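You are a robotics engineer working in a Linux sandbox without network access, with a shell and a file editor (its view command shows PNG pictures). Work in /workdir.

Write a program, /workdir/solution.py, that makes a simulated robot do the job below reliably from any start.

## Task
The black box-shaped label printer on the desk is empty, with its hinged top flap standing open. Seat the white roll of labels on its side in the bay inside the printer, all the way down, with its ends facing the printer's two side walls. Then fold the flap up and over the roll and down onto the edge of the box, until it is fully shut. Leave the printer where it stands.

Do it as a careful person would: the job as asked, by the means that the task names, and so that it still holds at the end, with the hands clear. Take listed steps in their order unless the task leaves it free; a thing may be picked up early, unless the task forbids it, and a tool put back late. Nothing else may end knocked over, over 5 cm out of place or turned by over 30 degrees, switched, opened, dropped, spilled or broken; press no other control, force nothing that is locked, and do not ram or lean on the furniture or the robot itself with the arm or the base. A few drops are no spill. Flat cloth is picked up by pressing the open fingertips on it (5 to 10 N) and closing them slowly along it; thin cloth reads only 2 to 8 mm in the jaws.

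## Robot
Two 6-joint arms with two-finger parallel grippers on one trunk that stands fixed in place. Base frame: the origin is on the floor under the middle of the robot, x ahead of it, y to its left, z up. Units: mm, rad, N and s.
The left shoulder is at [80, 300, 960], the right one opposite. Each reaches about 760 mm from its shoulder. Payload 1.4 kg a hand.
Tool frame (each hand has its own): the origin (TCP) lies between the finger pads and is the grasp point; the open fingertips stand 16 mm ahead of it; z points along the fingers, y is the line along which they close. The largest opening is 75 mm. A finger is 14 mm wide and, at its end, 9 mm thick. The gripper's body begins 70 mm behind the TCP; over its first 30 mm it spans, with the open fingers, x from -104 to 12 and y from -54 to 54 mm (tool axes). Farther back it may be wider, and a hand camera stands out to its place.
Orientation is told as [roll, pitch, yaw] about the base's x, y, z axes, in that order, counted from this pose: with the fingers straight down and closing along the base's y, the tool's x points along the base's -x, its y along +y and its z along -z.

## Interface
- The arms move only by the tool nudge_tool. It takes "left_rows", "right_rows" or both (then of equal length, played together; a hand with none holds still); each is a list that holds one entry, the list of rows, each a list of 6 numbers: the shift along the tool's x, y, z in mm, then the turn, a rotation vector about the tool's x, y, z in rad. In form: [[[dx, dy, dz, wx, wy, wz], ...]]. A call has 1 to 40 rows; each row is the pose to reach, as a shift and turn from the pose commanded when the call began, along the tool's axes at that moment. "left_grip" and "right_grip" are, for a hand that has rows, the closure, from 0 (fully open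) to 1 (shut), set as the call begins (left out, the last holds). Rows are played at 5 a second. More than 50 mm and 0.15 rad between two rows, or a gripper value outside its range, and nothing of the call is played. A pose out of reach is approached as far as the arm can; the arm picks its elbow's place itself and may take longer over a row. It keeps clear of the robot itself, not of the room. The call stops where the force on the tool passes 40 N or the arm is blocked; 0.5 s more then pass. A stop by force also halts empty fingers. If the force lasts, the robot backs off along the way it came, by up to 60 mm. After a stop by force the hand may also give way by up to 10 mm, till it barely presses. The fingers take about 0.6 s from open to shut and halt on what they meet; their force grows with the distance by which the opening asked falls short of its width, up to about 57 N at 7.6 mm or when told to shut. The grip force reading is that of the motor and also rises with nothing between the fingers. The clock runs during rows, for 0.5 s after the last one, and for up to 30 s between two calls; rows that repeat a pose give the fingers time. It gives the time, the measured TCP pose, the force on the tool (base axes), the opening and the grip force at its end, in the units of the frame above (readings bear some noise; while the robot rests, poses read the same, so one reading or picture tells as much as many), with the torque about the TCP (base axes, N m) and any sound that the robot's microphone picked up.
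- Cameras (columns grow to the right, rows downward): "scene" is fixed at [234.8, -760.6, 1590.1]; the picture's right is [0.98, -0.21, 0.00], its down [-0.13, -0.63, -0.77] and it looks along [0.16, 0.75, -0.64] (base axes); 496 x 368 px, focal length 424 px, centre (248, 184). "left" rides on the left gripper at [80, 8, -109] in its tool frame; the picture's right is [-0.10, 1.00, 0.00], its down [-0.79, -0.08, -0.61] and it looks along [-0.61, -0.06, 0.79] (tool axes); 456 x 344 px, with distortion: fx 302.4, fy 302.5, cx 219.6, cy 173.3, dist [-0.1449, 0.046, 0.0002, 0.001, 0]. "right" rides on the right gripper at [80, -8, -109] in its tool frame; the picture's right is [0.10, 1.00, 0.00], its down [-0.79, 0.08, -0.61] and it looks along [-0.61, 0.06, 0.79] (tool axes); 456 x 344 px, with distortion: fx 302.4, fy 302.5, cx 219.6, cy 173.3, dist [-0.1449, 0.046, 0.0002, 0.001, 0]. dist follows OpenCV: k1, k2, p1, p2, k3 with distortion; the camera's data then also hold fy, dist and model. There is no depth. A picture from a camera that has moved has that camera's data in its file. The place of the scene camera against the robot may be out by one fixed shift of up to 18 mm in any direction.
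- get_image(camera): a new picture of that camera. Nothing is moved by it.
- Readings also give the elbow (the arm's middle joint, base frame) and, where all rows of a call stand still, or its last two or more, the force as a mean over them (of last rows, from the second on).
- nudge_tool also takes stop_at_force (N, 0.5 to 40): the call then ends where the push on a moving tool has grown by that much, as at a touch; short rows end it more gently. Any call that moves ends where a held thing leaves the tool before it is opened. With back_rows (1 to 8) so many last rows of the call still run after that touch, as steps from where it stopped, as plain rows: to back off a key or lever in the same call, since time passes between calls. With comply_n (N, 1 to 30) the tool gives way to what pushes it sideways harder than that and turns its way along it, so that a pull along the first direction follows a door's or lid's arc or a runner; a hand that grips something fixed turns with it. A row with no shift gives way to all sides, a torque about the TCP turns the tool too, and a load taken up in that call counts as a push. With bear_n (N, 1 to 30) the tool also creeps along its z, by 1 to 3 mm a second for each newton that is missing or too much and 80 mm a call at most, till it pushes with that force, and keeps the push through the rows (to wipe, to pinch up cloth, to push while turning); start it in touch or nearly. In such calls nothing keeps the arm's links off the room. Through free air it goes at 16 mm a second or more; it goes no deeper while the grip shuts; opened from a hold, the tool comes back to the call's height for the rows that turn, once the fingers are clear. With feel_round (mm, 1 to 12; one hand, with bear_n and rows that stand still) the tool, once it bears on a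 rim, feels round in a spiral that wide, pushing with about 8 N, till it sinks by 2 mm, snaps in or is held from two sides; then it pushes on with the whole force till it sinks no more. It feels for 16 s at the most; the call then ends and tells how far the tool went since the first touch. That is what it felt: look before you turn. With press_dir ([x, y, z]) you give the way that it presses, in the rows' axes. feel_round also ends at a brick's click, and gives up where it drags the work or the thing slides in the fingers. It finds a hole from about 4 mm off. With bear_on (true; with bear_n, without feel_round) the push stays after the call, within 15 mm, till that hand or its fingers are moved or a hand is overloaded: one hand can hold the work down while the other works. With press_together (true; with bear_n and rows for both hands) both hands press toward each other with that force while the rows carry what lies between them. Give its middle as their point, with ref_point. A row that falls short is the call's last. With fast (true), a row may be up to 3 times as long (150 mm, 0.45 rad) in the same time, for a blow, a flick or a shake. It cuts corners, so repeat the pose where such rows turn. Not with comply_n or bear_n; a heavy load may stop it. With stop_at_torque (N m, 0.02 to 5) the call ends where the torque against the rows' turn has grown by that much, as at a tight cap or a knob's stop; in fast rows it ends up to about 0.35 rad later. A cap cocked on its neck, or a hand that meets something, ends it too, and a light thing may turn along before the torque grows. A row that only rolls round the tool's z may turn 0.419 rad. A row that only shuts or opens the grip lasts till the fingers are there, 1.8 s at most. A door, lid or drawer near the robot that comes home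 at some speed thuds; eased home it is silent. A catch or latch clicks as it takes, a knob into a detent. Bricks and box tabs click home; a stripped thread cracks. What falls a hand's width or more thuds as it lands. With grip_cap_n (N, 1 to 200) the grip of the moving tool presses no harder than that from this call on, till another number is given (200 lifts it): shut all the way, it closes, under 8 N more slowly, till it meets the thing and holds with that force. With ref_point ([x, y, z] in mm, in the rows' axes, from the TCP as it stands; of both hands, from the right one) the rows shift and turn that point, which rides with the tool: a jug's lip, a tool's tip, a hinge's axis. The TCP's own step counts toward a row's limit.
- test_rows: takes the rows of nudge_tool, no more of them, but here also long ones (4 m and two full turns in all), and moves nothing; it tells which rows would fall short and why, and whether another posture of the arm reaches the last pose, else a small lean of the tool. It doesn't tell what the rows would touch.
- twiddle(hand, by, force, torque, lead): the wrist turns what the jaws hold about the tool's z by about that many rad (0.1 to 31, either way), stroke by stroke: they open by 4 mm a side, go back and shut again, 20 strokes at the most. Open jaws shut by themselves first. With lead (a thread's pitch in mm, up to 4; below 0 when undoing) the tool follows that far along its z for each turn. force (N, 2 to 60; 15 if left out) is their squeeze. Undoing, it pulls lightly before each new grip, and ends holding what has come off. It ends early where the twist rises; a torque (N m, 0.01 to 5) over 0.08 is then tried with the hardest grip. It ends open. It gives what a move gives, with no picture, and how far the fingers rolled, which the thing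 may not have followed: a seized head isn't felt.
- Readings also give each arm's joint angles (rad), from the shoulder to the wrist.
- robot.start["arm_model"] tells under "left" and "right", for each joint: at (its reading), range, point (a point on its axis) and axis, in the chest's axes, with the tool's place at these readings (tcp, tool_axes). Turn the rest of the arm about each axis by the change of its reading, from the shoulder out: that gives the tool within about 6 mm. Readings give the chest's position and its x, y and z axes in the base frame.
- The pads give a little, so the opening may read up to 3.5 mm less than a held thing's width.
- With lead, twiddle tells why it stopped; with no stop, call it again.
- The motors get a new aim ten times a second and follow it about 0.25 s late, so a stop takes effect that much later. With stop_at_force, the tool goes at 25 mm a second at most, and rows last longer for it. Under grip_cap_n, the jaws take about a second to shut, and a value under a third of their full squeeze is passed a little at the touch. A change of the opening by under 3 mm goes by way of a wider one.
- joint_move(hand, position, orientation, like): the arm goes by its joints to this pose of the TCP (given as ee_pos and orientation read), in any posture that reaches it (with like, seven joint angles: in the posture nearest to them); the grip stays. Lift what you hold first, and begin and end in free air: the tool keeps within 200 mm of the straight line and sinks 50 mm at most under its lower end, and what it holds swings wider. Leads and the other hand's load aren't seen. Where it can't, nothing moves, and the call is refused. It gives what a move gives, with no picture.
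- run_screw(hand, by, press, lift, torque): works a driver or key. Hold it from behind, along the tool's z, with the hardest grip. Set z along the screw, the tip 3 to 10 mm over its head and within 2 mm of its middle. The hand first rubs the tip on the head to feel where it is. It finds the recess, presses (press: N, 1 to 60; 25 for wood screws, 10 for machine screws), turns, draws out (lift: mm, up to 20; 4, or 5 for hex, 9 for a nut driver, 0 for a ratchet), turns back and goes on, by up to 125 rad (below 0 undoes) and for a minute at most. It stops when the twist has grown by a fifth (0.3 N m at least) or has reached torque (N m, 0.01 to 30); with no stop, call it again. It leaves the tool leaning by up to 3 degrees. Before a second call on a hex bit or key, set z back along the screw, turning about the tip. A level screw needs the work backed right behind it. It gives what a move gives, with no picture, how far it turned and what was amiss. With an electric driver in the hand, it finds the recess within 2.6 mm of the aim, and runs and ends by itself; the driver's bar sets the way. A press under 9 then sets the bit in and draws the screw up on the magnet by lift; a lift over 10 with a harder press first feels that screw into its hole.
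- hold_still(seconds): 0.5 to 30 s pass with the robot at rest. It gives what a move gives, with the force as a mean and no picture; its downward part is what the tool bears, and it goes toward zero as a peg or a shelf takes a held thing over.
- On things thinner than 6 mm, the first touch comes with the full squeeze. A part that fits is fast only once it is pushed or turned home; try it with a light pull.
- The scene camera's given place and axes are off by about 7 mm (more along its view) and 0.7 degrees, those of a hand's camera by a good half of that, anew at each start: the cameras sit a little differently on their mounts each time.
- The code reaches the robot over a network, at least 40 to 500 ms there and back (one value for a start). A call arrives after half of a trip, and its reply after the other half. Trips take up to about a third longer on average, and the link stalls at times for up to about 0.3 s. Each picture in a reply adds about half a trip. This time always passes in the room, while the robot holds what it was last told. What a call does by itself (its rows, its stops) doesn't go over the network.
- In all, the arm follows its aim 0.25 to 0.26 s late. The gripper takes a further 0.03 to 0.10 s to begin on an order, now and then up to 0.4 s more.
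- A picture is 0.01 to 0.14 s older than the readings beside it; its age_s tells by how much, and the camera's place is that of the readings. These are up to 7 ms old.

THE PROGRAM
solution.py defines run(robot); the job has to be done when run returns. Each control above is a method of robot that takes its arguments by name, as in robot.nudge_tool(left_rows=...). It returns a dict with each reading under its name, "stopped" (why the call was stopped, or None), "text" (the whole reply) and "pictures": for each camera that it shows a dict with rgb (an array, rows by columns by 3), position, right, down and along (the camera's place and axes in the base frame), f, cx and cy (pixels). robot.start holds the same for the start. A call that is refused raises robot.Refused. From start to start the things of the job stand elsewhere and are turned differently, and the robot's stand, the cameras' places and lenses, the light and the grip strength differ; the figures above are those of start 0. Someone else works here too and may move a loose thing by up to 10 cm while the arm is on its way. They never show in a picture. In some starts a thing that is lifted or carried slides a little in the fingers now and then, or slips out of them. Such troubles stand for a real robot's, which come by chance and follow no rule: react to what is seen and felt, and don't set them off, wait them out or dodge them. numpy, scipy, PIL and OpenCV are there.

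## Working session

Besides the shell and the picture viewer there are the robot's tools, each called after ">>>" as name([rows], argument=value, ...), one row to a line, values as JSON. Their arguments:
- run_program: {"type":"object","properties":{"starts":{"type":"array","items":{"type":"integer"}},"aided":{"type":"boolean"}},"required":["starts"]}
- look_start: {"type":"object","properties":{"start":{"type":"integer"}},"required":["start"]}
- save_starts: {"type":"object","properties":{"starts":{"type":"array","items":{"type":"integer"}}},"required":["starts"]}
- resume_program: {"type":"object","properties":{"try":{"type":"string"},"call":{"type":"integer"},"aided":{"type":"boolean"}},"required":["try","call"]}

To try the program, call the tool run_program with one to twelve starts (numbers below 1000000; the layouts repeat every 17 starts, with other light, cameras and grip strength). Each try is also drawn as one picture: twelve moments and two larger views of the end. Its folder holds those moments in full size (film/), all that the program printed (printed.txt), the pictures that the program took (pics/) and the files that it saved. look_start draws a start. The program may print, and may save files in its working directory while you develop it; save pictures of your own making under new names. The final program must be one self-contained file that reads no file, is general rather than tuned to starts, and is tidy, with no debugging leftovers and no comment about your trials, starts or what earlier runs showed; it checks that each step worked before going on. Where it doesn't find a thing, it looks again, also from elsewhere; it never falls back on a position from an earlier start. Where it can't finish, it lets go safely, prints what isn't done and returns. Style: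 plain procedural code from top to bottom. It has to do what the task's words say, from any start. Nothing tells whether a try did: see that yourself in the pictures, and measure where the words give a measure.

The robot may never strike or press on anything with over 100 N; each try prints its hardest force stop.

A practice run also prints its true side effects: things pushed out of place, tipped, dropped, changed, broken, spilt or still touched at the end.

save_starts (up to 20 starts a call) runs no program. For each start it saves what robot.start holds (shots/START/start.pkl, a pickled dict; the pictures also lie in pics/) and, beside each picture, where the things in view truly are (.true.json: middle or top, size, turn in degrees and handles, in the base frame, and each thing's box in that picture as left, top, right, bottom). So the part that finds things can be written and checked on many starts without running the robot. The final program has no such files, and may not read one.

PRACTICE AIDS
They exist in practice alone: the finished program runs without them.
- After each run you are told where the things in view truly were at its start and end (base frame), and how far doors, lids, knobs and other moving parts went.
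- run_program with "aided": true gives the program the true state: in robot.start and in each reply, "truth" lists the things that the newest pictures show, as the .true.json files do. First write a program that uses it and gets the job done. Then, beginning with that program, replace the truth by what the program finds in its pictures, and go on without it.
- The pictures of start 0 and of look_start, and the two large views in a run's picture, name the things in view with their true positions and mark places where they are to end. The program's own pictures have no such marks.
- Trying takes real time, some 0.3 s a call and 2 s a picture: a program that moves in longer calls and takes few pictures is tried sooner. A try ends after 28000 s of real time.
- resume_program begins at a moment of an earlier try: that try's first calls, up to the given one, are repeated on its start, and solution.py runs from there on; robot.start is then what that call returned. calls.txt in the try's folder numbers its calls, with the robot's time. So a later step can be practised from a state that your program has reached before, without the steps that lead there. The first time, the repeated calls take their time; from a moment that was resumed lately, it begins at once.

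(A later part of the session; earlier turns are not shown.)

```bash
cd /workdir; cat dev/build.sh; cat dev/p1_geom.py dev/p0_const.py dev/p2_kin.py
```

```text
cd /workdir/dev; cat p1_geom.py p0_const.py p2_kin.py p3_cam.py p4_models.py p5_look.py p6_roll.py $(ls p7*.py 2>/dev/null) ${1:-p9_run.py} trace.py > ../solution.py; python3 -m py_compile ../solution.py
from types import SimpleNamespace

import cv2
import numpy as np
from scipy.optimize import least_squares
from scipy.spatial.transform import Rotation

X, Y, Z = np.eye(3)


# ---------------------------------------------------------------- poses (4 x 4 matrices)

def frame(position=(0, 0, 0), turn=(0, 0, 0)):
    pose = np.eye(4)
    pose[:3, :3] = cv2.Rodrigues(np.array(turn, float))[0]
    pose[:3, 3] = position
    return pose


def inv(pose):
    return np.linalg.inv(pose)


def apply(pose, points):
    return np.asarray(points, float) @ pose[:3, :3].T + pose[:3, 3]


def turn_of(pose):
    return Rotation.from_matrix(pose[:3, :3]).as_rotvec()


def yaw_of(pose):
    return np.arctan2(pose[1, 0], pose[0, 0])


def unit(vectors):
    return vectors / (np.linalg.norm(vectors, axis=-1, keepdims=True) + 1e-12)


def wrap(angle, period=2 * np.pi):
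    return (angle + period / 2) % period - period / 2


def raised(pose, height):
    return frame(height * Z) @ pose


def backed(pose, distance):
    return pose @ frame(-distance * Z)


DOWNWARD = frame(turn=np.pi * Y)


def read_pose(reply, hand):
    turn = Rotation.from_euler("xyz", reply[hand + "_orientation"]).as_rotvec()
    return frame(reply[hand + "_ee_pos"], turn) @ DOWNWARD

DESK = 750.0
LEVER = 200.0                       # mm that count as much as one radian

# The roll's frame: origin in its middle, x along its axis.
ROLL_RADIUS, ROLL_HALF, CORE_RADIUS = 35.0, 50.0, 12.5

# The printer's frame: origin on the desk under the bay's middle, x toward the hinge, z up.
BOX_FRONT, BOX_BACK, BOX_HALF, BOX_TOP, BOX_CORNER = -113.5, 65.0, 74.3, 74.6, 17.0
GUIDE_TOP, SEAT = 61.5, 43.0        # top of the bay's end guides; height of a seated roll's axis
HINGE, LID_OPEN = np.array([63.0, 0.0, 76.0]), np.radians(100)
LID_HALF = 73.5
LID_PROFILE = [(-2.6, 0), (-2.6, 22), (-29, 50), (-135, 50), (-179.5, 10), (-179.5, 0)]

# One finger's outline as the hand camera sees it, in tool axes, y counted from its pad.
FINGER = np.array([[-39.6, 0.3, -32.6], [-15.9, 0, 3.2], [-4.3, 0, 14.9], [5, 0.2, 16],
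                   [6.9, 2.2, 15], [7.4, 6.9, -13.1], [8.6, 21.1, -50.3]])

# Balls (x, y, z, radius) in tool axes that cover the open hand, its camera and the wrist.
HAND_BALLS = np.array(
    [[x, side * y, z, radius] for side in (-1, 1) for x, y, z, radius in
     [(0, 42, 10, 6), (-4, 43, -8, 8), (-2, 47, -30, 9), (-24, 43, -20, 8), (-2, 51, -52, 11), (-45, 44, -42, 10),
      (-4, 46, -80, 17), (-45, 44, -80, 18), (-88, 40, -82, 18)]]
    + [[-4, 0, -84, 17], [-88, 0, -84, 17], [-44, 0, -115, 40], [-44, 0, -167, 48], [35, 0, -122, 14], [84, 0, -113, 22]])

STICTION = np.array([0.002, 0.011, 0, 0.006, 0.004, 0.004, 0.004])    # rad that each joint trails its aim by
OFFSET_SPREAD = np.array([0.015, 0.025, 0.001, 0.03, 0.04, 0.04, 0.07])    # rad that a joint's reading may be off by
GRIP = frame([-5, 0, 4])            # the roll in the tool's frame when it is well held

BAY_HEIGHTS = np.array([128, 103, 78, 54])    # of the roll's axis on its way into the bay; it is let go at the last
LID_EDGE, LID_HALF_SHUT = [-181, 0, 7], np.radians(42)


# ---------------------------------------------------------------- arm model

def make_arm(start, hand):
    model = start["arm_model"][hand]
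    chest = frame(start["chest position"], Rotation.from_matrix(np.array(start["chest axes"]).T).as_rotvec())
    tool = frame(model["tcp"], Rotation.from_matrix(np.array(model["tool_axes"]).T).as_rotvec())
    low, high = np.array(model["range"]).T
    joints = np.array(start[hand + "_joint angles"])
    mount = inv(read_pose(start, hand)) @ make_view(start["pictures"][hand]).pose
    return SimpleNamespace(
        name=hand, side=1 if hand == "left" else -1, chest=chest, tool=tool, low=low, high=high,
        points=np.array(model["point"]), axes=unit(np.array(model["axis"])), at=np.array(model["at"]),
        offsets=np.zeros(7), sightings=[], aim=joints, lags=np.array([-STICTION, STICTION]), astray=True,
        held=None, mount=mount, given_mount=mount, mount_share=0)


def forward(arm, joints):
    """Tool poses for a batch of true joint angles, and a point on and the direction of each joint's axis."""
    joints = np.reshape(joints, (-1, 7))
    pose = np.tile(arm.chest, (len(joints), 1, 1))
    points, axes = [], []
    for i, (point, axis) in enumerate(zip(arm.points, arm.axes)):
        points.append(pose[:, :3, :3] @ point + pose[:, :3, 3])
        axes.append(pose[:, :3, :3] @ axis)
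        step = np.tile(np.eye(4), (len(joints), 1, 1))
        step[:, :3, :3] = Rotation.from_rotvec(np.outer(joints[:, i] - arm.at[i], axis)).as_matrix()
        step[:, :3, 3] = point - step[:, :3, :3] @ point
        pose = pose @ step
    return pose @ arm.tool, np.stack(points, 1), np.stack(axes, 1)


def pose_errors(goals, poses):
    turns = Rotation.from_matrix(goals[:, :3, :3] @ poses[:, :3, :3].transpose(0, 2, 1)).as_rotvec()
    return np.concatenate([goals[:, :3, 3] - poses[:, :3, 3], LEVER * turns], 1)


def solve_joints(arm, goals):
    """Joint readings for a batch of true poses, and the room to a joint's end or a straight elbow (< 0: none)."""
    goals = np.reshape(goals, (-1, 4, 4))
    joints = np.tile(arm.at, (len(goals), 1))
    for _ in range(30):
        poses, points, axes = forward(arm, joints + arm.offsets)
        error = pose_errors(goals, poses)
        effects = np.concatenate([np.cross(axes, poses[:, None, :3, 3] - points), LEVER * axes], 2)
        damped = effects.transpose(0, 2, 1) @ effects + 20 * np.eye(6)
        step = (effects @ np.linalg.solve(damped, error[..., None]))[..., 0]
        step /= np.maximum(1, np.abs(step).max(1, keepdims=True) / 0.35)
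        joints = np.clip(joints + step, arm.low, arm.high)
    room = np.minimum(joints - arm.low, arm.high - joints)[:, arm.high > arm.low].min(1)
    bend = (np.cross(unit(points[:, 3] - points[:, 1]), unit(points[:, 4] - points[:, 3])) * axes[:, 3]).sum(1)
    room = np.minimum(room, np.where(joints[:, 3] < np.pi / 2, bend / 2 - 0.1, 1))
    miss = np.linalg.norm(error, axis=1)
    return joints, np.where(miss < 0.5, room, -miss / LEVER)


def joints_now(job, arm):
    return np.array(job.reply[arm.name + "_joint angles"])


def tool_pose(job, arm):
    """Where the tool truly is: its reading, corrected by the joints' offsets."""
    read, true = forward(arm, joints_now(job, arm) + [0 * arm.offsets, arm.offsets])[0]
    return true @ inv(read) @ read_pose(job.reply, arm.name)


def arm_balls(arm, joints):
    """Centres and radii of balls that cover the hand, what it holds and the arm, for a batch of readings."""
    poses, points, axes = forward(arm, joints + arm.offsets)
    balls = HAND_BALLS
    if arm.held is not None:
        rims = np.vstack([circle(x, ROLL_RADIUS - 10, 8) for x in (-40, -15, 15, 40)])
        balls = np.vstack([balls, np.column_stack([apply(arm.held, rims), np.full(len(rims), 10)])])
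    hand = balls[:, :3] @ poses[:, :3, :3].transpose(0, 2, 1) + poses[:, None, :3, 3]
    links = np.stack([points[:, a] + part * (points[:, b] - points[:, a])
                      for a, b, count in ((1, 3, 5), (3, 4, 5), (4, 5, 2))
                      for part in np.linspace(0, 1, count + 1)[1:]] + [points[:, 5] + 12 * axes[:, 5]], 1)
    return np.concatenate([hand, links], 1), np.concatenate([balls[:, 3], np.full(links.shape[1], 45)])


def box_distance(points, low, high):
    outside = np.maximum(np.subtract(low, points), np.subtract(points, high))
    return np.linalg.norm(np.maximum(outside, 0), axis=-1) + np.minimum(outside.max(-1), 0)


def lid_distance(points, angle):
    local = apply(inv(lid_frame(angle)), points)
    slope = (local[..., ::2] - LID_PROFILE[3]) @ unit(np.array([-40.0, 44.5]))
    return np.maximum(box_distance(local, [-186, -LID_HALF, 0], [0, LID_HALF, 50]), slope)


def clearance(job, arm, joints, ignore=()):
    """The least distance to the desk, the printer, the roll and the other arm, for a batch of readings."""
    centres, radii = arm_balls(arm, np.reshape(joints, (-1, 7)))
    other = job.arms[arm.side > 0]
    others, other_radii = arm_balls(other, joints_now(job, other)[None])
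    gaps = {"desk": centres[..., 2] - DESK,
            "arm": (np.linalg.norm(centres[:, :, None] - others[0], axis=-1) - other_radii).min(-1) - 15}
    if job.printer is not None:
        local = apply(inv(job.printer), centres)
        box = box_distance(local, [BOX_FRONT - 5, -BOX_HALF, -50], [BOX_BACK, BOX_HALF, BOX_TOP + 3])
        gaps["box"] = np.maximum(box, -box_distance(local, [-62, -53, 0], [60, 53, 200]))
        gaps["lid"] = lid_distance(local, job.lid)
    if job.roll is not None and arm.held is None:
        gaps["roll"] = box_distance(apply(inv(job.roll), centres), [-35, -15, -15], [35, 15, 15]) - 20
    return np.min([(gap - radii).min(1) for name, gap in gaps.items() if name not in ignore], 0)


def choose(job, arm, options, costs, margin, ignore=(), near=None):
    """Index of the cheapest option (a list of poses) that is in reach and clear, or None."""
    options = np.array(options)
    joints, room = solve_joints(arm, options)
    joints, room = joints.reshape(len(options), -1, 7), room.reshape(len(options), -1).min(1)
    far = np.abs(joints[:, 0] - (joints_now(job, arm) if near is None else near)).max(1)
    costs = np.array(costs) + 2 * np.maximum(0.2 - room, 0) + 0.05 * far
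    best, best_cost = None, np.inf
    for index in np.argsort(costs):
        if room[index] > 0.06 and costs[index] < best_cost:
            gap = clearance(job, arm, joints[index], ignore).min()
            cost = costs[index] + 0.02 * max(margin + 12 - gap, 0)
            if gap > margin and cost < best_cost:
                best, best_cost = index, cost
    return best


# ---------------------------------------------------------------- moving

def play(job, arm, path, grip=None):
    """Aim the joints along a path, one row for each entry. False if the robot stopped on the way."""
    closure = {} if grip is None else {arm.name + "_grip": grip}
    poses = forward(arm, np.vstack([arm.aim, path]))[0]
    rows = [np.append(step[:3, 3], turn_of(step)).tolist() for step in inv(poses[0]) @ poses[1:]]
    job.reply = job.robot.nudge_tool(**{arm.name + "_rows": [rows]}, **closure)
    arm.aim = path[-1]
    trace(job, "play", arm)
    if job.reply["stopped"] or "short by" in job.reply["text"]:
        arm.aim, arm.astray = joints_now(job, arm), True
        return False
    return True


def take_aim(job, arm):
    """Tell the robot outright to aim where the arm is, so that later rows begin at a known pose."""
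    joints = within_range(arm, joints_now(job, arm))
    pose = forward(arm, joints)[0][0]
    orientation = Rotation.from_matrix((pose @ DOWNWARD)[:3, :3]).as_euler("xyz")
    try:
        job.reply = job.robot.joint_move(hand=arm.name, position=pose[:3, 3].tolist(),
                                         orientation=orientation.tolist(), like=joints.tolist())
    except job.robot.Refused:
        return
    arm.aim, arm.astray = joints, bool(job.reply["stopped"])
    trace(job, "play", arm)


def within_range(arm, joints):
    return np.clip(joints, arm.low + 0.015, arm.high - 0.015) * (arm.high > arm.low)


def glide(job, arm, path):
    """Lead the joints smoothly through these readings, and learn how far friction makes them lag either way."""
    last = joints_now(job, arm)
    lead = np.clip(arm.aim - last, arm.lags[0] - 0.01, arm.lags[1] + 0.01)
    way, rows = np.zeros(7), [arm.aim] * 4
    for joints in path:
        moved = np.abs(joints - last) > STICTION / 2
        way, last = np.where(moved, np.sign(joints - last), way), np.where(moved, joints, last)
        rows.append(within_range(arm, joints + np.select([way < 0, way > 0], arm.lags, lead)))
    rows = np.array(rows + rows[-1:] * 5)
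    if not play(job, arm, np.array([np.convolve(angles, [1, 2, 3, 2, 1], "valid") / 9 for angles in rows.T]).T):
        return False
    surprise = (arm.aim - joints_now(job, arm) - np.where(way < 0, *arm.lags)) * (way != 0)
    trace(job, "glide", arm, target=path[-1], way=way)
    if np.abs(surprise).max() < 0.04:
        arm.lags = np.sort(arm.lags + surprise * (0.45 + 0.15 * np.array([-way, way])), axis=0)
    return True


def follow(job, arm, corners, speed):
    """Go from where the arm is through these joint readings, at speed mm a row at most."""
    corners = np.vstack([joints_now(job, arm), corners])
    dense = np.vstack([corners[0]] + [np.linspace(a, b, 6)[1:] for a, b in zip(corners, corners[1:])])
    poses = forward(arm, dense)[0]
    steps = pose_errors(poses[1:], poses[:-1])
    steps = np.max([np.linalg.norm(steps[:, :3], axis=1), 1.6 * np.linalg.norm(steps[:, 3:], axis=1),
                    350 * np.abs(np.diff(dense, axis=0))[:, :5].max(1)], axis=0)
    length = np.append(0, np.cumsum(steps + 1e-6))
    count = int(np.ceil(length[-1] / speed))
    path = np.array([np.interp(np.linspace(0, length[-1], count + 1)[1:], length, angles) for angles in dense.T]).T
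    return all(glide(job, arm, part) for part in np.array_split(path, 1 + count // 28))


def line_to(job, arm, goal):
    """Joint readings along the straight way to the goal, or None if part of it is out of reach."""
    start = tool_pose(job, arm)
    shift, turn = goal[:3, 3] - start[:3, 3], turn_of(goal @ inv(start))
    count = int(max(np.linalg.norm(shift) / 15, np.linalg.norm(turn) / 0.08)) + 1
    poses = [frame(start[:3, 3] + part * shift, part * turn) @ frame(turn=turn_of(start))
             for part in np.linspace(0, 1, count + 1)[1:]]
    joints, room = solve_joints(arm, poses)
    return joints if room.min() > 0 else None


def leaned(arm, pose, lean):
    """The pose tipped about the TCP so that the fingers point further away from the shoulder."""
    outward = unit((pose[:3, 3] - apply(arm.chest, arm.points[0])) * [1, 1, 0])
    return frame(pose[:3, 3], lean * np.cross(outward, Z)) @ frame(turn=turn_of(pose))


def move(job, arm, goal, speed=15.0):
    """A short straight move. Where the goal is out of reach, the hand leans as much as it must."""
    path = line_to(job, arm, goal)
    if path is None:
        joints, room = solve_joints(arm, [leaned(arm, goal, lean) for lean in np.arange(0, 0.4, 0.03)])
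        path = joints[np.argmax(np.minimum(room, 0.02))]
    return follow(job, arm, path, speed)


def settle(job, arm, goal, within):
    """Move to the goal and correct for what the joints fall short by."""
    for _ in range(4):
        error = pose_errors(goal[None], tool_pose(job, arm)[None])[0]
        if np.linalg.norm(error * [1, 1, 0.5, 0.4, 0.4, 0.4]) < within:
            break
        if not move(job, arm, goal):
            return False
    return True


def travel(job, arm, goal, margin=22.0):
    """Take the empty hand to the goal on a way that keeps clear of everything known. False if there is none."""
    if arm.astray:
        take_aim(job, arm)
    now, start = joints_now(job, arm), tool_pose(job, arm)
    (end,), room = solve_joints(arm, goal)
    if room[0] <= 0:
        return False
    ways = [line_to(job, arm, goal), np.linspace(now, end, 25)]
    for up, back in ((30, 0), (50, 50), (90, 0), (90, 100), (140, 170)):
        vias = solve_joints(arm, [frame([-back, 0, up]) @ pose for pose in (start, goal)])[0]
        ways.append(np.vstack([np.linspace(now, vias[0], 8), np.linspace(*vias, 20), np.linspace(vias[1], end, 8)]))
    needed = min(margin, clearance(job, arm, [now, end]).min() - 3)
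    for way in ways:
        if way is not None and clearance(job, arm, way).min() > needed:
            return follow(job, arm, way, 30)
    return False


def rest(job, arm):
    """Bring the hand back toward the robot, out of the way."""
    goal = frame([260, arm.side * 340, 965], -0.1 * Y) @ DOWNWARD
    if np.linalg.norm(tool_pose(job, arm)[:3, 3] - goal[:3, 3]) < 25 or travel(job, arm, goal):
        return True
    return move(job, arm, frame([-30, 0, 50]) @ tool_pose(job, arm), 12) and travel(job, arm, goal, 8)


def carry(job, arm, goal):
    """Take what the hand holds straight across to the goal, no higher than what lies between asks for."""
    if arm.astray:
        take_aim(job, arm)
    now, start = joints_now(job, arm), tool_pose(job, arm)
    end = solve_joints(arm, goal)[0][0]
    parts, lifts, leans = np.linspace(0, 1, 15), np.arange(0, 170, 15), np.arange(0, 0.7, 0.1)
    poses = forward(arm, now + np.outer(np.minimum(1.5 * parts, 1), end - now) + arm.offsets)[0]
    poses[:, :3, 3] = start[:3, 3] + np.outer(parts, goal[:3, 3] - start[:3, 3])
    poses[:, 2, 3] = min(start[2, 3], goal[2, 3])
    joints, room = solve_joints(arm, [leaned(arm, raised(pose, lift), lean)
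                                      for pose in poses for lift in lifts for lean in leans])
    joints, room = joints.reshape(len(parts), len(lifts), -1, 7), room.reshape(len(parts), len(lifts), -1)
    joints = np.take_along_axis(joints, np.argmax(room > 0.05, 2)[..., None, None], 2)[:, :, 0]
    needed = min(16, clearance(job, arm, [now, end]).min() - 3)
    free = (clearance(job, arm, joints).reshape(len(parts), -1) > needed) & (room.max(2) > 0.05)
    lowest = np.argmax(free, 1)
    lowest[0], lowest[-1] = np.round((np.array([start[2, 3], goal[2, 3]]) - poses[0, 2, 3]) / lifts[1])
    levels = [min(max(lowest - 3 * np.maximum(np.abs(np.arange(len(parts)) - at) - 1, 0)), len(lifts) - 1)
              for at in range(len(parts))]
    way = [now] + [joints[at, levels[at]] for at in range(1, len(parts) - 1)] + [end]
    dense = np.vstack([np.linspace(a, b, 4) for a, b in zip(way, way[1:])])
    trace(job, "carry", arm, levels=levels, needed=needed, gap=clearance(job, arm, dense).min())
    return clearance(job, arm, dense).min() > needed - 8 and follow(job, arm, way[1:], 18)


def set_grip(job, arm, closure):
    play(job, arm, np.tile(arm.aim, (5, 1)), closure)
```

```bash
cd /workdir; cat dev/p3_cam.py dev/p4_models.py
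```

```text
# ---------------------------------------------------------------- pictures and edge fitting

def make_view(picture):
    """A picture with its camera pose, brightness and tint (green against red and blue)."""
    axes = np.array([picture["right"], picture["down"], picture["along"]]).T
    rgb = np.asarray(picture["rgb"], np.float32)
    soft = np.log(cv2.GaussianBlur(rgb, (0, 0), 1.2) + 8)
    return SimpleNamespace(
        pose=frame(picture["position"], Rotation.from_matrix(axes).as_rotvec()),
        focal=np.array([picture["f"], picture.get("fy", picture["f"])]),
        centre=np.array([picture["cx"], picture["cy"]]),
        dist=np.array(picture.get("dist", np.zeros(5)), float),
        rgb=rgb, grey=cv2.GaussianBlur(rgb.mean(2), (0, 0), 0.6),
        tint=soft[..., 1] - (soft[..., 0] + soft[..., 2]) / 2,
        clear=np.ones(rgb.shape[:2], np.float32))


def pixels(view, points):
    """Pixels of points given in the camera's frame."""
    flat = points[..., :2] / np.maximum(points[..., 2:], 1.0)
    radius2 = np.minimum((flat ** 2).sum(-1, keepdims=True), 1.6)
    k1, k2, p1, p2, k3 = view.dist
    skew = np.array([p2, p1])
    gain = 1 + radius2 * (k1 + radius2 * (k2 + radius2 * k3)) + 2 * (flat @ skew)[..., None]
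    return np.clip((flat * gain + radius2 * skew) * view.focal + view.centre, -5000, 5000)


def sample(image, uv):
    """The image's values at pixels uv, 0 outside of it."""
    flat = uv.reshape(-1, 2).astype(np.float32)
    padded = np.concatenate([flat, np.zeros((1024 - len(flat) % 1024, 2), np.float32)])
    values = cv2.remap(image, padded.reshape(-1, 1024, 2), None, cv2.INTER_LINEAR)
    return values.ravel()[:len(flat)].reshape(uv.shape[:-1])


def paint(view, polygons, grow):
    """Mask that is 0 within grow pixels of the polygons and 1 elsewhere."""
    mask = np.ones_like(view.clear)
    for polygon in polygons:
        corners = np.round(polygon).astype(np.int32)
        cv2.fillPoly(mask, [corners], 0)
        cv2.polylines(mask, [corners], True, 0, 2 * grow + 1)
    return mask


def outline(view, pose, corners):
    """The corners of a convex body that form its outline, clockwise in the picture."""
    points = apply(pose, corners)
    flat = points[:, :2] / np.maximum(points[:, 2:], 1.0)
    return corners[cv2.convexHull(flat.astype(np.float32), returnPoints=False)[:, 0]]


def chain(corners, sign, closed=True):
    """Segments (start, end, sign); sign 1: brighter to the right of the way in the picture, 0: either."""
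    corners = np.asarray(corners, float)
    ends = np.roll(corners, -1, 0)
    rows = np.column_stack([corners, ends, np.full(len(corners), sign)])
    return rows if closed else rows[:-1]


def spread(segments, spacing):
    """Points along the segments as rows (point, direction, sign)."""
    along = segments[:, 3:6] - segments[:, :3]
    counts = np.ceil(np.linalg.norm(along, axis=1) / spacing - 0.01).astype(int).clip(1)
    index = np.repeat(np.arange(len(segments)), counts)
    part = np.concatenate([(np.arange(count) + 0.5) / count for count in counts])
    points = segments[index, :3] + part[:, None] * along[index]
    return np.column_stack([points, unit(along[index]), segments[index, 6]])


def in_picture(view, pose, edges):
    """Pixels of the edge points, their normals to the right, and which of them are in clear view."""
    points = apply(pose, edges[:, :3])
    uv = pixels(view, points)
    way = unit(pixels(view, apply(pose, edges[:, :3] + 0.1 * edges[:, 3:6])) - uv)
    inside = np.all((uv > 3) & (uv < np.array(view.grey.shape[::-1]) - 4), axis=1)
    return uv, way[:, ::-1] * [-1, 1], inside & (points[:, 2] > 20) & (sample(view.clear, uv) > 0.9)


def seek_edges(view, uv, normal, sign, reach, tint_gain):
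    """Offset along each normal to the likeliest edge within reach, and its strength from 0 to 1."""
    steps = np.arange(-reach - 1.5, reach + 1.6, 0.5)
    lines = uv[:, None] + steps[:, None] * normal[:, None]
    lines = lines + np.array([-1.5, 0, 1.5])[:, None, None, None] * (normal[:, ::-1] * [1, -1])[:, None]
    lines = np.clip(lines, 0, np.array(view.grey.shape[::-1]) - 1)
    grey = sample(view.grey, lines).mean(0)
    slope = grey[:, 4:] - grey[:, :-4]
    slope = np.where(sign[:, None] == 0, np.abs(slope), sign[:, None] * slope)
    level = (grey[:, 4:] + grey[:, :-4]) / 2
    if tint_gain:
        tint = sample(view.tint, lines).mean(0)
        lit = np.clip(level / 40 - 2, 0, 1)
        slope = slope + tint_gain * lit * np.clip(tint[:, 4:] - tint[:, :-4], -0.01, 0.01)
    before, peak, after = slope[:, :-2], slope[:, 1:-1], slope[:, 2:]
    strength = np.maximum(peak, 0) ** 2
    strength = strength / (strength + (2.5 + 0.02 * level[:, 1:-1]) ** 2) * (peak >= before) * (peak > after)
    merit = strength * (1 + np.maximum(peak, 0) / 60) * np.exp(-(steps[3:-3] / reach) ** 2)
    at = np.arange(len(uv)), merit.argmax(1)
    fine = 0.25 * (after[at] - before[at]) / np.maximum(2 * peak[at] - before[at] - after[at], 1e-6)
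    return steps[3:-3][at[1]] + np.clip(fine, -0.5, 0.5), strength[at]


def fit_edges(view, edges_of, place, count, reaches, tint_gain=0):
    """Fit a model to the picture. place(x) is its pose in the camera, x being count standard deviations.

    The result holds x, the pose, the number of edge points in view and the share that met an edge."""
    x = np.zeros(count)
    for reach in (*reaches, None):
        pose = place(x)
        edges = edges_of(view, pose)
        uv, normal, seen = in_picture(view, pose, edges)
        if seen.sum() < 12:
            return SimpleNamespace(x=x, pose=pose, seen=0, share=0.0, score=0.0)
        edges, uv, normal = edges[seen], uv[seen], normal[seen]
        offset, strength = seek_edges(view, uv, normal, edges[:, 6], reach or 2, tint_gain)
        if reach is None:
            break
        moved = [pixels(view, apply(place(x + step), edges[:, :3])) for step in 1e-3 * np.eye(count)]
        jacobian = 1e3 * ((np.array(moved) - uv) * normal).sum(2).T
        step = np.zeros(count)
        for width in (0.8, 0.5, 0.4, 0.35):
            miss = (offset - jacobian @ step) / (0.4 + width * reach)
            weighted = jacobian.T * strength / (1 + miss ** 2) ** 2 / (1 + 0.3 * reach) ** 2
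            step = np.linalg.solve(weighted @ jacobian + np.eye(count), weighted @ offset - x)
        x = x + step
    met = strength * np.exp(-(offset / 1.3) ** 2)
    return SimpleNamespace(x=x, pose=pose, seen=len(met), share=met.mean(), score=met.sum())


# ---------------------------------------------------------------- edge models

def lid_frame(angle):
    return frame(HINGE, angle * Y)


def lid_corners(angle):
    return apply(lid_frame(angle), [[x, y, z] for x, z in LID_PROFILE for y in (-LID_HALF, LID_HALF)])


def box_corners():
    side = BOX_HALF - BOX_CORNER
    back, front = BOX_BACK - BOX_CORNER, BOX_FRONT + BOX_CORNER
    ring = np.array([[x + BOX_CORNER * np.cos(angle), y + BOX_CORNER * np.sin(angle), 0]
                     for k, (x, y) in enumerate([(back, side), (front, side), (front, -side), (back, -side)])
                     for angle in (k + np.linspace(0, 1, 4)) * np.pi / 2])
    return np.vstack([ring + BOX_TOP * Z, 0.977 * ring + 3 * Z])


def circle(x, radius, count):
    angles = np.linspace(0, 2 * np.pi, count, endpoint=False)
    return np.column_stack([np.full(count, x), radius * np.cos(angles), radius * np.sin(angles)])


def top_face(x0, x1, y0, y1, z):
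    return chain([[x0, y0, z], [x0, y1, z], [x1, y1, z], [x1, y0, z]], 1)


BOX = box_corners()
ROLL = np.vstack([circle(-ROLL_HALF, ROLL_RADIUS, 48), circle(ROLL_HALF, ROLL_RADIUS, 48)])
DECK_EDGES = spread(np.vstack([
    top_face(-68, -62.8, -52.4, 52.4, 77.4),
    chain([[-110.4, -56.6, 72], [-114.4, -56.6, 72], [-114.4, 56.6, 72], [-110.4, 56.6, 72]], 0, False)]), 4)
BAY_EDGES = spread(np.vstack([
    top_face(-44, 44, 53.1, 58.9, GUIDE_TOP), top_face(-44, 44, -58.9, -53.1, GUIDE_TOP),
    top_face(37.7, 42.2, -53, 53, 35.7)[::2], top_face(-42.2, -37.7, -53, 53, 35.7)[::2]]), 4)


def beside(view, pose, edges, rim):
    """The edge points that the body with this outline doesn't cover in the picture."""
    mask = paint(view, [pixels(view, apply(pose, rim))], 2)
    return edges[sample(mask, pixels(view, apply(pose, edges[:, :3]))) > 0.5]


def shows_from_bay(eye, points):
    """Which points inside the printer (its frame) the eye sees over the walls and the guides."""
    def crossing(height):
        return np.abs(points + (eye - points) * ((height - points[:, 2]) / (eye[2] - points[:, 2]))[:, None])
    over_walls = (points[:, 2] > BOX_TOP) | np.all(crossing(BOX_TOP)[:, :2] < [58, 69], axis=1)
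    return over_walls & ((points[:, 2] > GUIDE_TOP - 1) | (crossing(GUIDE_TOP)[:, 1] < 52))


def printer_outline(view, pose, lid_angle=LID_OPEN):
    box, lid = outline(view, pose, BOX), outline(view, pose, lid_corners(lid_angle))
    return np.vstack([beside(view, pose, spread(chain(box, -1), 4), lid),
                      beside(view, pose, spread(chain(lid, -1), 6), box)])


def printer_edges(view, pose, lid_angle=LID_OPEN):
    inner = np.vstack([DECK_EDGES, BAY_EDGES[shows_from_bay(inv(pose)[:3, 3], BAY_EDGES[:, :3])]])
    inner = beside(view, pose, inner, outline(view, pose, lid_corners(lid_angle)))
    return np.vstack([printer_outline(view, pose, lid_angle), inner])


def roll_outline(view, pose, sign=0):
    return spread(chain(outline(view, pose, ROLL), sign), 4.6)


def roll_edges(view, pose, sign=0):
    """The roll's outline and, where an end shows, that end's near rim and its core."""
    eye = inv(pose)[:3, 3]
    edges = roll_outline(view, pose, sign)
    if abs(eye[0]) < ROLL_HALF + 0.12 * np.linalg.norm(eye):
        return edges
    end = np.sign(eye[0])
    rim = spread(chain(circle(end * ROLL_HALF, ROLL_RADIUS, 48), 0), 5)
    core = spread(chain(circle(end * ROLL_HALF, CORE_RADIUS, 18), end), 5)
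    return np.vstack([edges, rim[rim[:, 1:3] @ eye[1:] > ROLL_RADIUS ** 2], core])


def finger_edges(hand, width):
    finger = FINGER + width / 2 * Y
    side = 1 if hand == "left" else -1
    slide = np.array([[6.3, width / 2 - 5, -63.4], [6.6, width / 2 - 31, -63.6]]) * [1, side, 1]
    return spread(np.vstack([chain(finger, -1, False), chain(finger * [1, -1, 1], 1, False),
                             chain(slide, side, False)]), 2.5)


def mask_fingers(view, mount, width):
    finger = np.vstack([[-60, 0, -64], FINGER, [8, 26, -68], [0, 26, -100]]) + width / 2 * Y
    body = np.array([[7, -62, -62], [7, 62, -62], [7, 62, -90], [7, -62, -90]])
    shapes = [finger, finger * [1, -1, 1], body]
    view.clear = paint(view, [pixels(view, apply(inv(mount), shape)) for shape in shapes], 4)


# ---------------------------------------------------------------- finding things in a picture

DESK_BLOCKS = [(x, y, 0) for x in range(300, 801, 100) for y in range(-600, 601, 100)]


def scan(view, cue, outline_of, poses, count, blocks=DESK_BLOCKS):
    """The best places for an outline with the cue high inside; poses give the heights and turns to try."""
    to_camera = inv(view.pose)
    shifts = np.array([[x, y, 0] for x in range(-45, 50, 10) for y in range(-45, 50, 10)], float)
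    size = np.array(cue.shape[::-1])
    found = []
    for block in blocks:
        middle = apply(to_camera, np.add(block, (DESK + 40) * Z))
        if middle[2] < 60 or np.any(np.abs(pixels(view, middle) - size / 2) > size / 2 + 60):
            continue
        gap = 7 * view.focal[0] / middle[2]
        for pose in poses:
            pose = frame(block) @ pose
            edges = outline_of(view, to_camera @ pose)
            if len(edges) < 20:
                continue
            kept = edges[::1 + len(edges) // 50]
            normal = in_picture(view, to_camera @ pose, kept)[1]
            uv = pixels(view, apply(to_camera, apply(pose, kept[:, :3]) + shifts[:, None]))
            inner, outer = uv + gap * normal, uv - gap * normal
            clear = sample(view.clear, inner) * sample(view.clear, outer)
            scores = ((sample(cue, inner) - sample(cue, outer)) * clear).sum(1) / (clear.sum(1) + 0.3 * len(kept))
            found.append((scores.max(), frame(shifts[scores.argmax()]) @ pose))
    best = []
    for _, pose in sorted(found, key=lambda entry: -entry[0]):
        if len(best) < count and all(np.linalg.norm(pose[:3, 3] - other[:3, 3]) > 25
                                     or abs(pose[:3, 0] @ other[:3, 0]) < 0.9 for other in best):
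            best.append(pose)
    return best


def placing(view, pose, shift, turn):
    """place(x) for a thing that may lie shift and turn away on the desk; the camera may be off as well."""
    def place(x):
        camera = view.pivot @ frame(view.doubt[0] * x[:3], view.doubt[1] * x[3:6]) @ inv(view.pivot) @ view.pose
        moved = frame(pose[:3, 3] + shift * np.append(x[6:8], 0), turn * x[8] * Z) @ frame(turn=turn_of(pose))
        return inv(camera) @ moved
    return place


def reaches_for(view, pose, millimetres):
    """Shrinking search ranges, in pixels, for a thing that may be that far from its expected place."""
    first = millimetres * view.focal[0] / np.linalg.norm(pose[:3, 3] - view.pose[:3, 3])
    return [reach for reach in (32, 24, 17, 12, 8, 6, 4) if reach <= max(first, 6)] + [3, 2, 2]


def fit_printer(view, pose, doubt=12, lid_angle=LID_OPEN):
    found = fit_edges(view, lambda *where: printer_edges(*where, lid_angle),
                      placing(view, pose, doubt, doubt / 100), 9, reaches_for(view, pose, doubt))
    found.world = view.pose @ found.pose
    found.good = found.share > 0.5 and found.score > 60
    return found


def refit_printer(view, pose, lid_angle=LID_OPEN):
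    """The best of several fits begun to either side, since the bay's parallel edges look alike."""
    shifts = [(0, y, 0) for y in (0, -4, 4, -8, 8, -13, 13)] + [(-6, 0, 0), (6, 0, 0)]
    return max((fit_printer(view, pose @ frame(shift), 5, lid_angle) for shift in shifts), key=lambda fit: fit.share)


def dark_cue(view):
    dark = np.clip((0.6 - view.grey / np.percentile(view.grey, 85)) / 0.25, 0, 1)
    return cv2.GaussianBlur(dark.astype(np.float32), (0, 0), 1.5)


def find_printer(view, lid_angle=LID_OPEN):
    turns = [frame(DESK * Z, yaw * Z) for yaw in np.linspace(-0.6, 0.6, 7)]
    poses = scan(view, dark_cue(view), lambda *where: printer_outline(*where, lid_angle), turns, 6)
    fits = [fit_printer(view, pose, 12, lid_angle) for pose in poses]
    return max((fit for fit in fits if fit.good), key=lambda fit: fit.score, default=None)


def paper_cue(view):
    """1 where the picture is as white as paper, 0 on the pinkish desk and on dark things."""
    light = view.grey > 0.55 * np.percentile(view.grey, 90)
    counts, bins = np.histogram(view.tint[light], 200, (-0.3, 0.3))
    desk = bins[np.argmax(np.convolve(counts, [1, 2, 1], "same"))] + 0.0015
    white = np.clip((view.tint - desk - 0.004) / 0.011, 0, 1) * (view.tint < desk + 0.06)
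    return cv2.GaussianBlur((white * (view.grey > 0.4 * np.percentile(view.grey, 90))).astype(np.float32), (0, 0), 1.5)


def fit_roll(view, pose, doubt=12):
    found = fit_edges(view, roll_edges, placing(view, pose, doubt, doubt / 50), 9,
                      reaches_for(view, pose, doubt), 500)
    found.world = view.pose @ found.pose
    found.white, found.shown = roll_cover(view, found.pose, paper_cue(view))
    ripple = np.abs(view.grey - cv2.GaussianBlur(view.grey, (0, 0), 2)) / (view.grey + 8)
    found.rough = roll_cover(view, found.pose, (ripple > 0.03).astype(np.float32))[0]
    found.good = found.share > 0.55 and found.white > 0.6 and found.shown > 0.45 and found.rough < 0.4
    return found


def roll_cover(view, pose, cue):
    """The cue's mean within the roll's outline, and the share of the roll that is in view."""
    uv = pixels(view, apply(pose, np.vstack([ROLL[::4] * [along, 0.7, 0.7] for along in (0.15, 0.5, 0.8)])))
    clear = sample(view.clear, uv)
    return (sample(cue, uv) * clear).sum() / (clear.sum() + 1), clear.mean()


def find_roll(view):
    turns = [frame((DESK + ROLL_RADIUS) * Z, yaw * Z) for yaw in np.arange(10) * np.pi / 10]
    turns.append(frame((DESK + ROLL_HALF) * Z, np.pi / 2 * Y))
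    fits = [fit_roll(view, pose) for pose in scan(view, paper_cue(view), roll_outline, turns, 8)]
    return max((fit for fit in fits if fit.good), key=lambda fit: fit.share * fit.white, default=None)


def fit_roll_in(view, printer, pose, doubt):
    """Fit the roll where it lies in or on the printer, at any height and tilt."""
    def edges_of(view, in_camera):
        edges, local = roll_edges(view, in_camera, 1), inv(printer) @ view.pose @ in_camera
        return edges[shows_from_bay(apply(inv(printer), view.pose[:3, 3]), apply(local, edges[:, :3]))]

    def place(x):
        return inv(view.pose) @ pose @ frame(doubt * x[:3], doubt / 60 * np.append(0, x[3:]))
    found = fit_edges(view, edges_of, place, 5, reaches_for(view, pose, doubt))
    found.world = view.pose @ found.pose
    found.white, found.shown = roll_cover(view, found.pose, light_cue(view))
    found.good = found.share > 0.55 and found.white > 0.6 and found.shown > 0.4
    return found


def light_cue(view):
    return np.clip(5 * view.grey / np.percentile(view.grey, 95) - 1.3, 0, 1).astype(np.float32)


def find_roll_in(view, printer):
    turns = [frame((DESK + height) * Z, yaw * Z) @ frame(turn=tilt * Y) for height in (60, 100)
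             for yaw in np.arange(8) * np.pi / 8 for tilt in (0, -0.4, 0.4, -0.9, 0.9)]
    blocks = [apply(printer, [x, 0, 0]) * [1, 1, 0] for x in (0, -80)]
    fits = [fit_roll_in(view, printer, pose, 15) for pose in scan(view, light_cue(view), roll_outline, turns, 10, blocks)]
    return max((fit for fit in fits if fit.good), key=lambda fit: fit.share, default=None)
```

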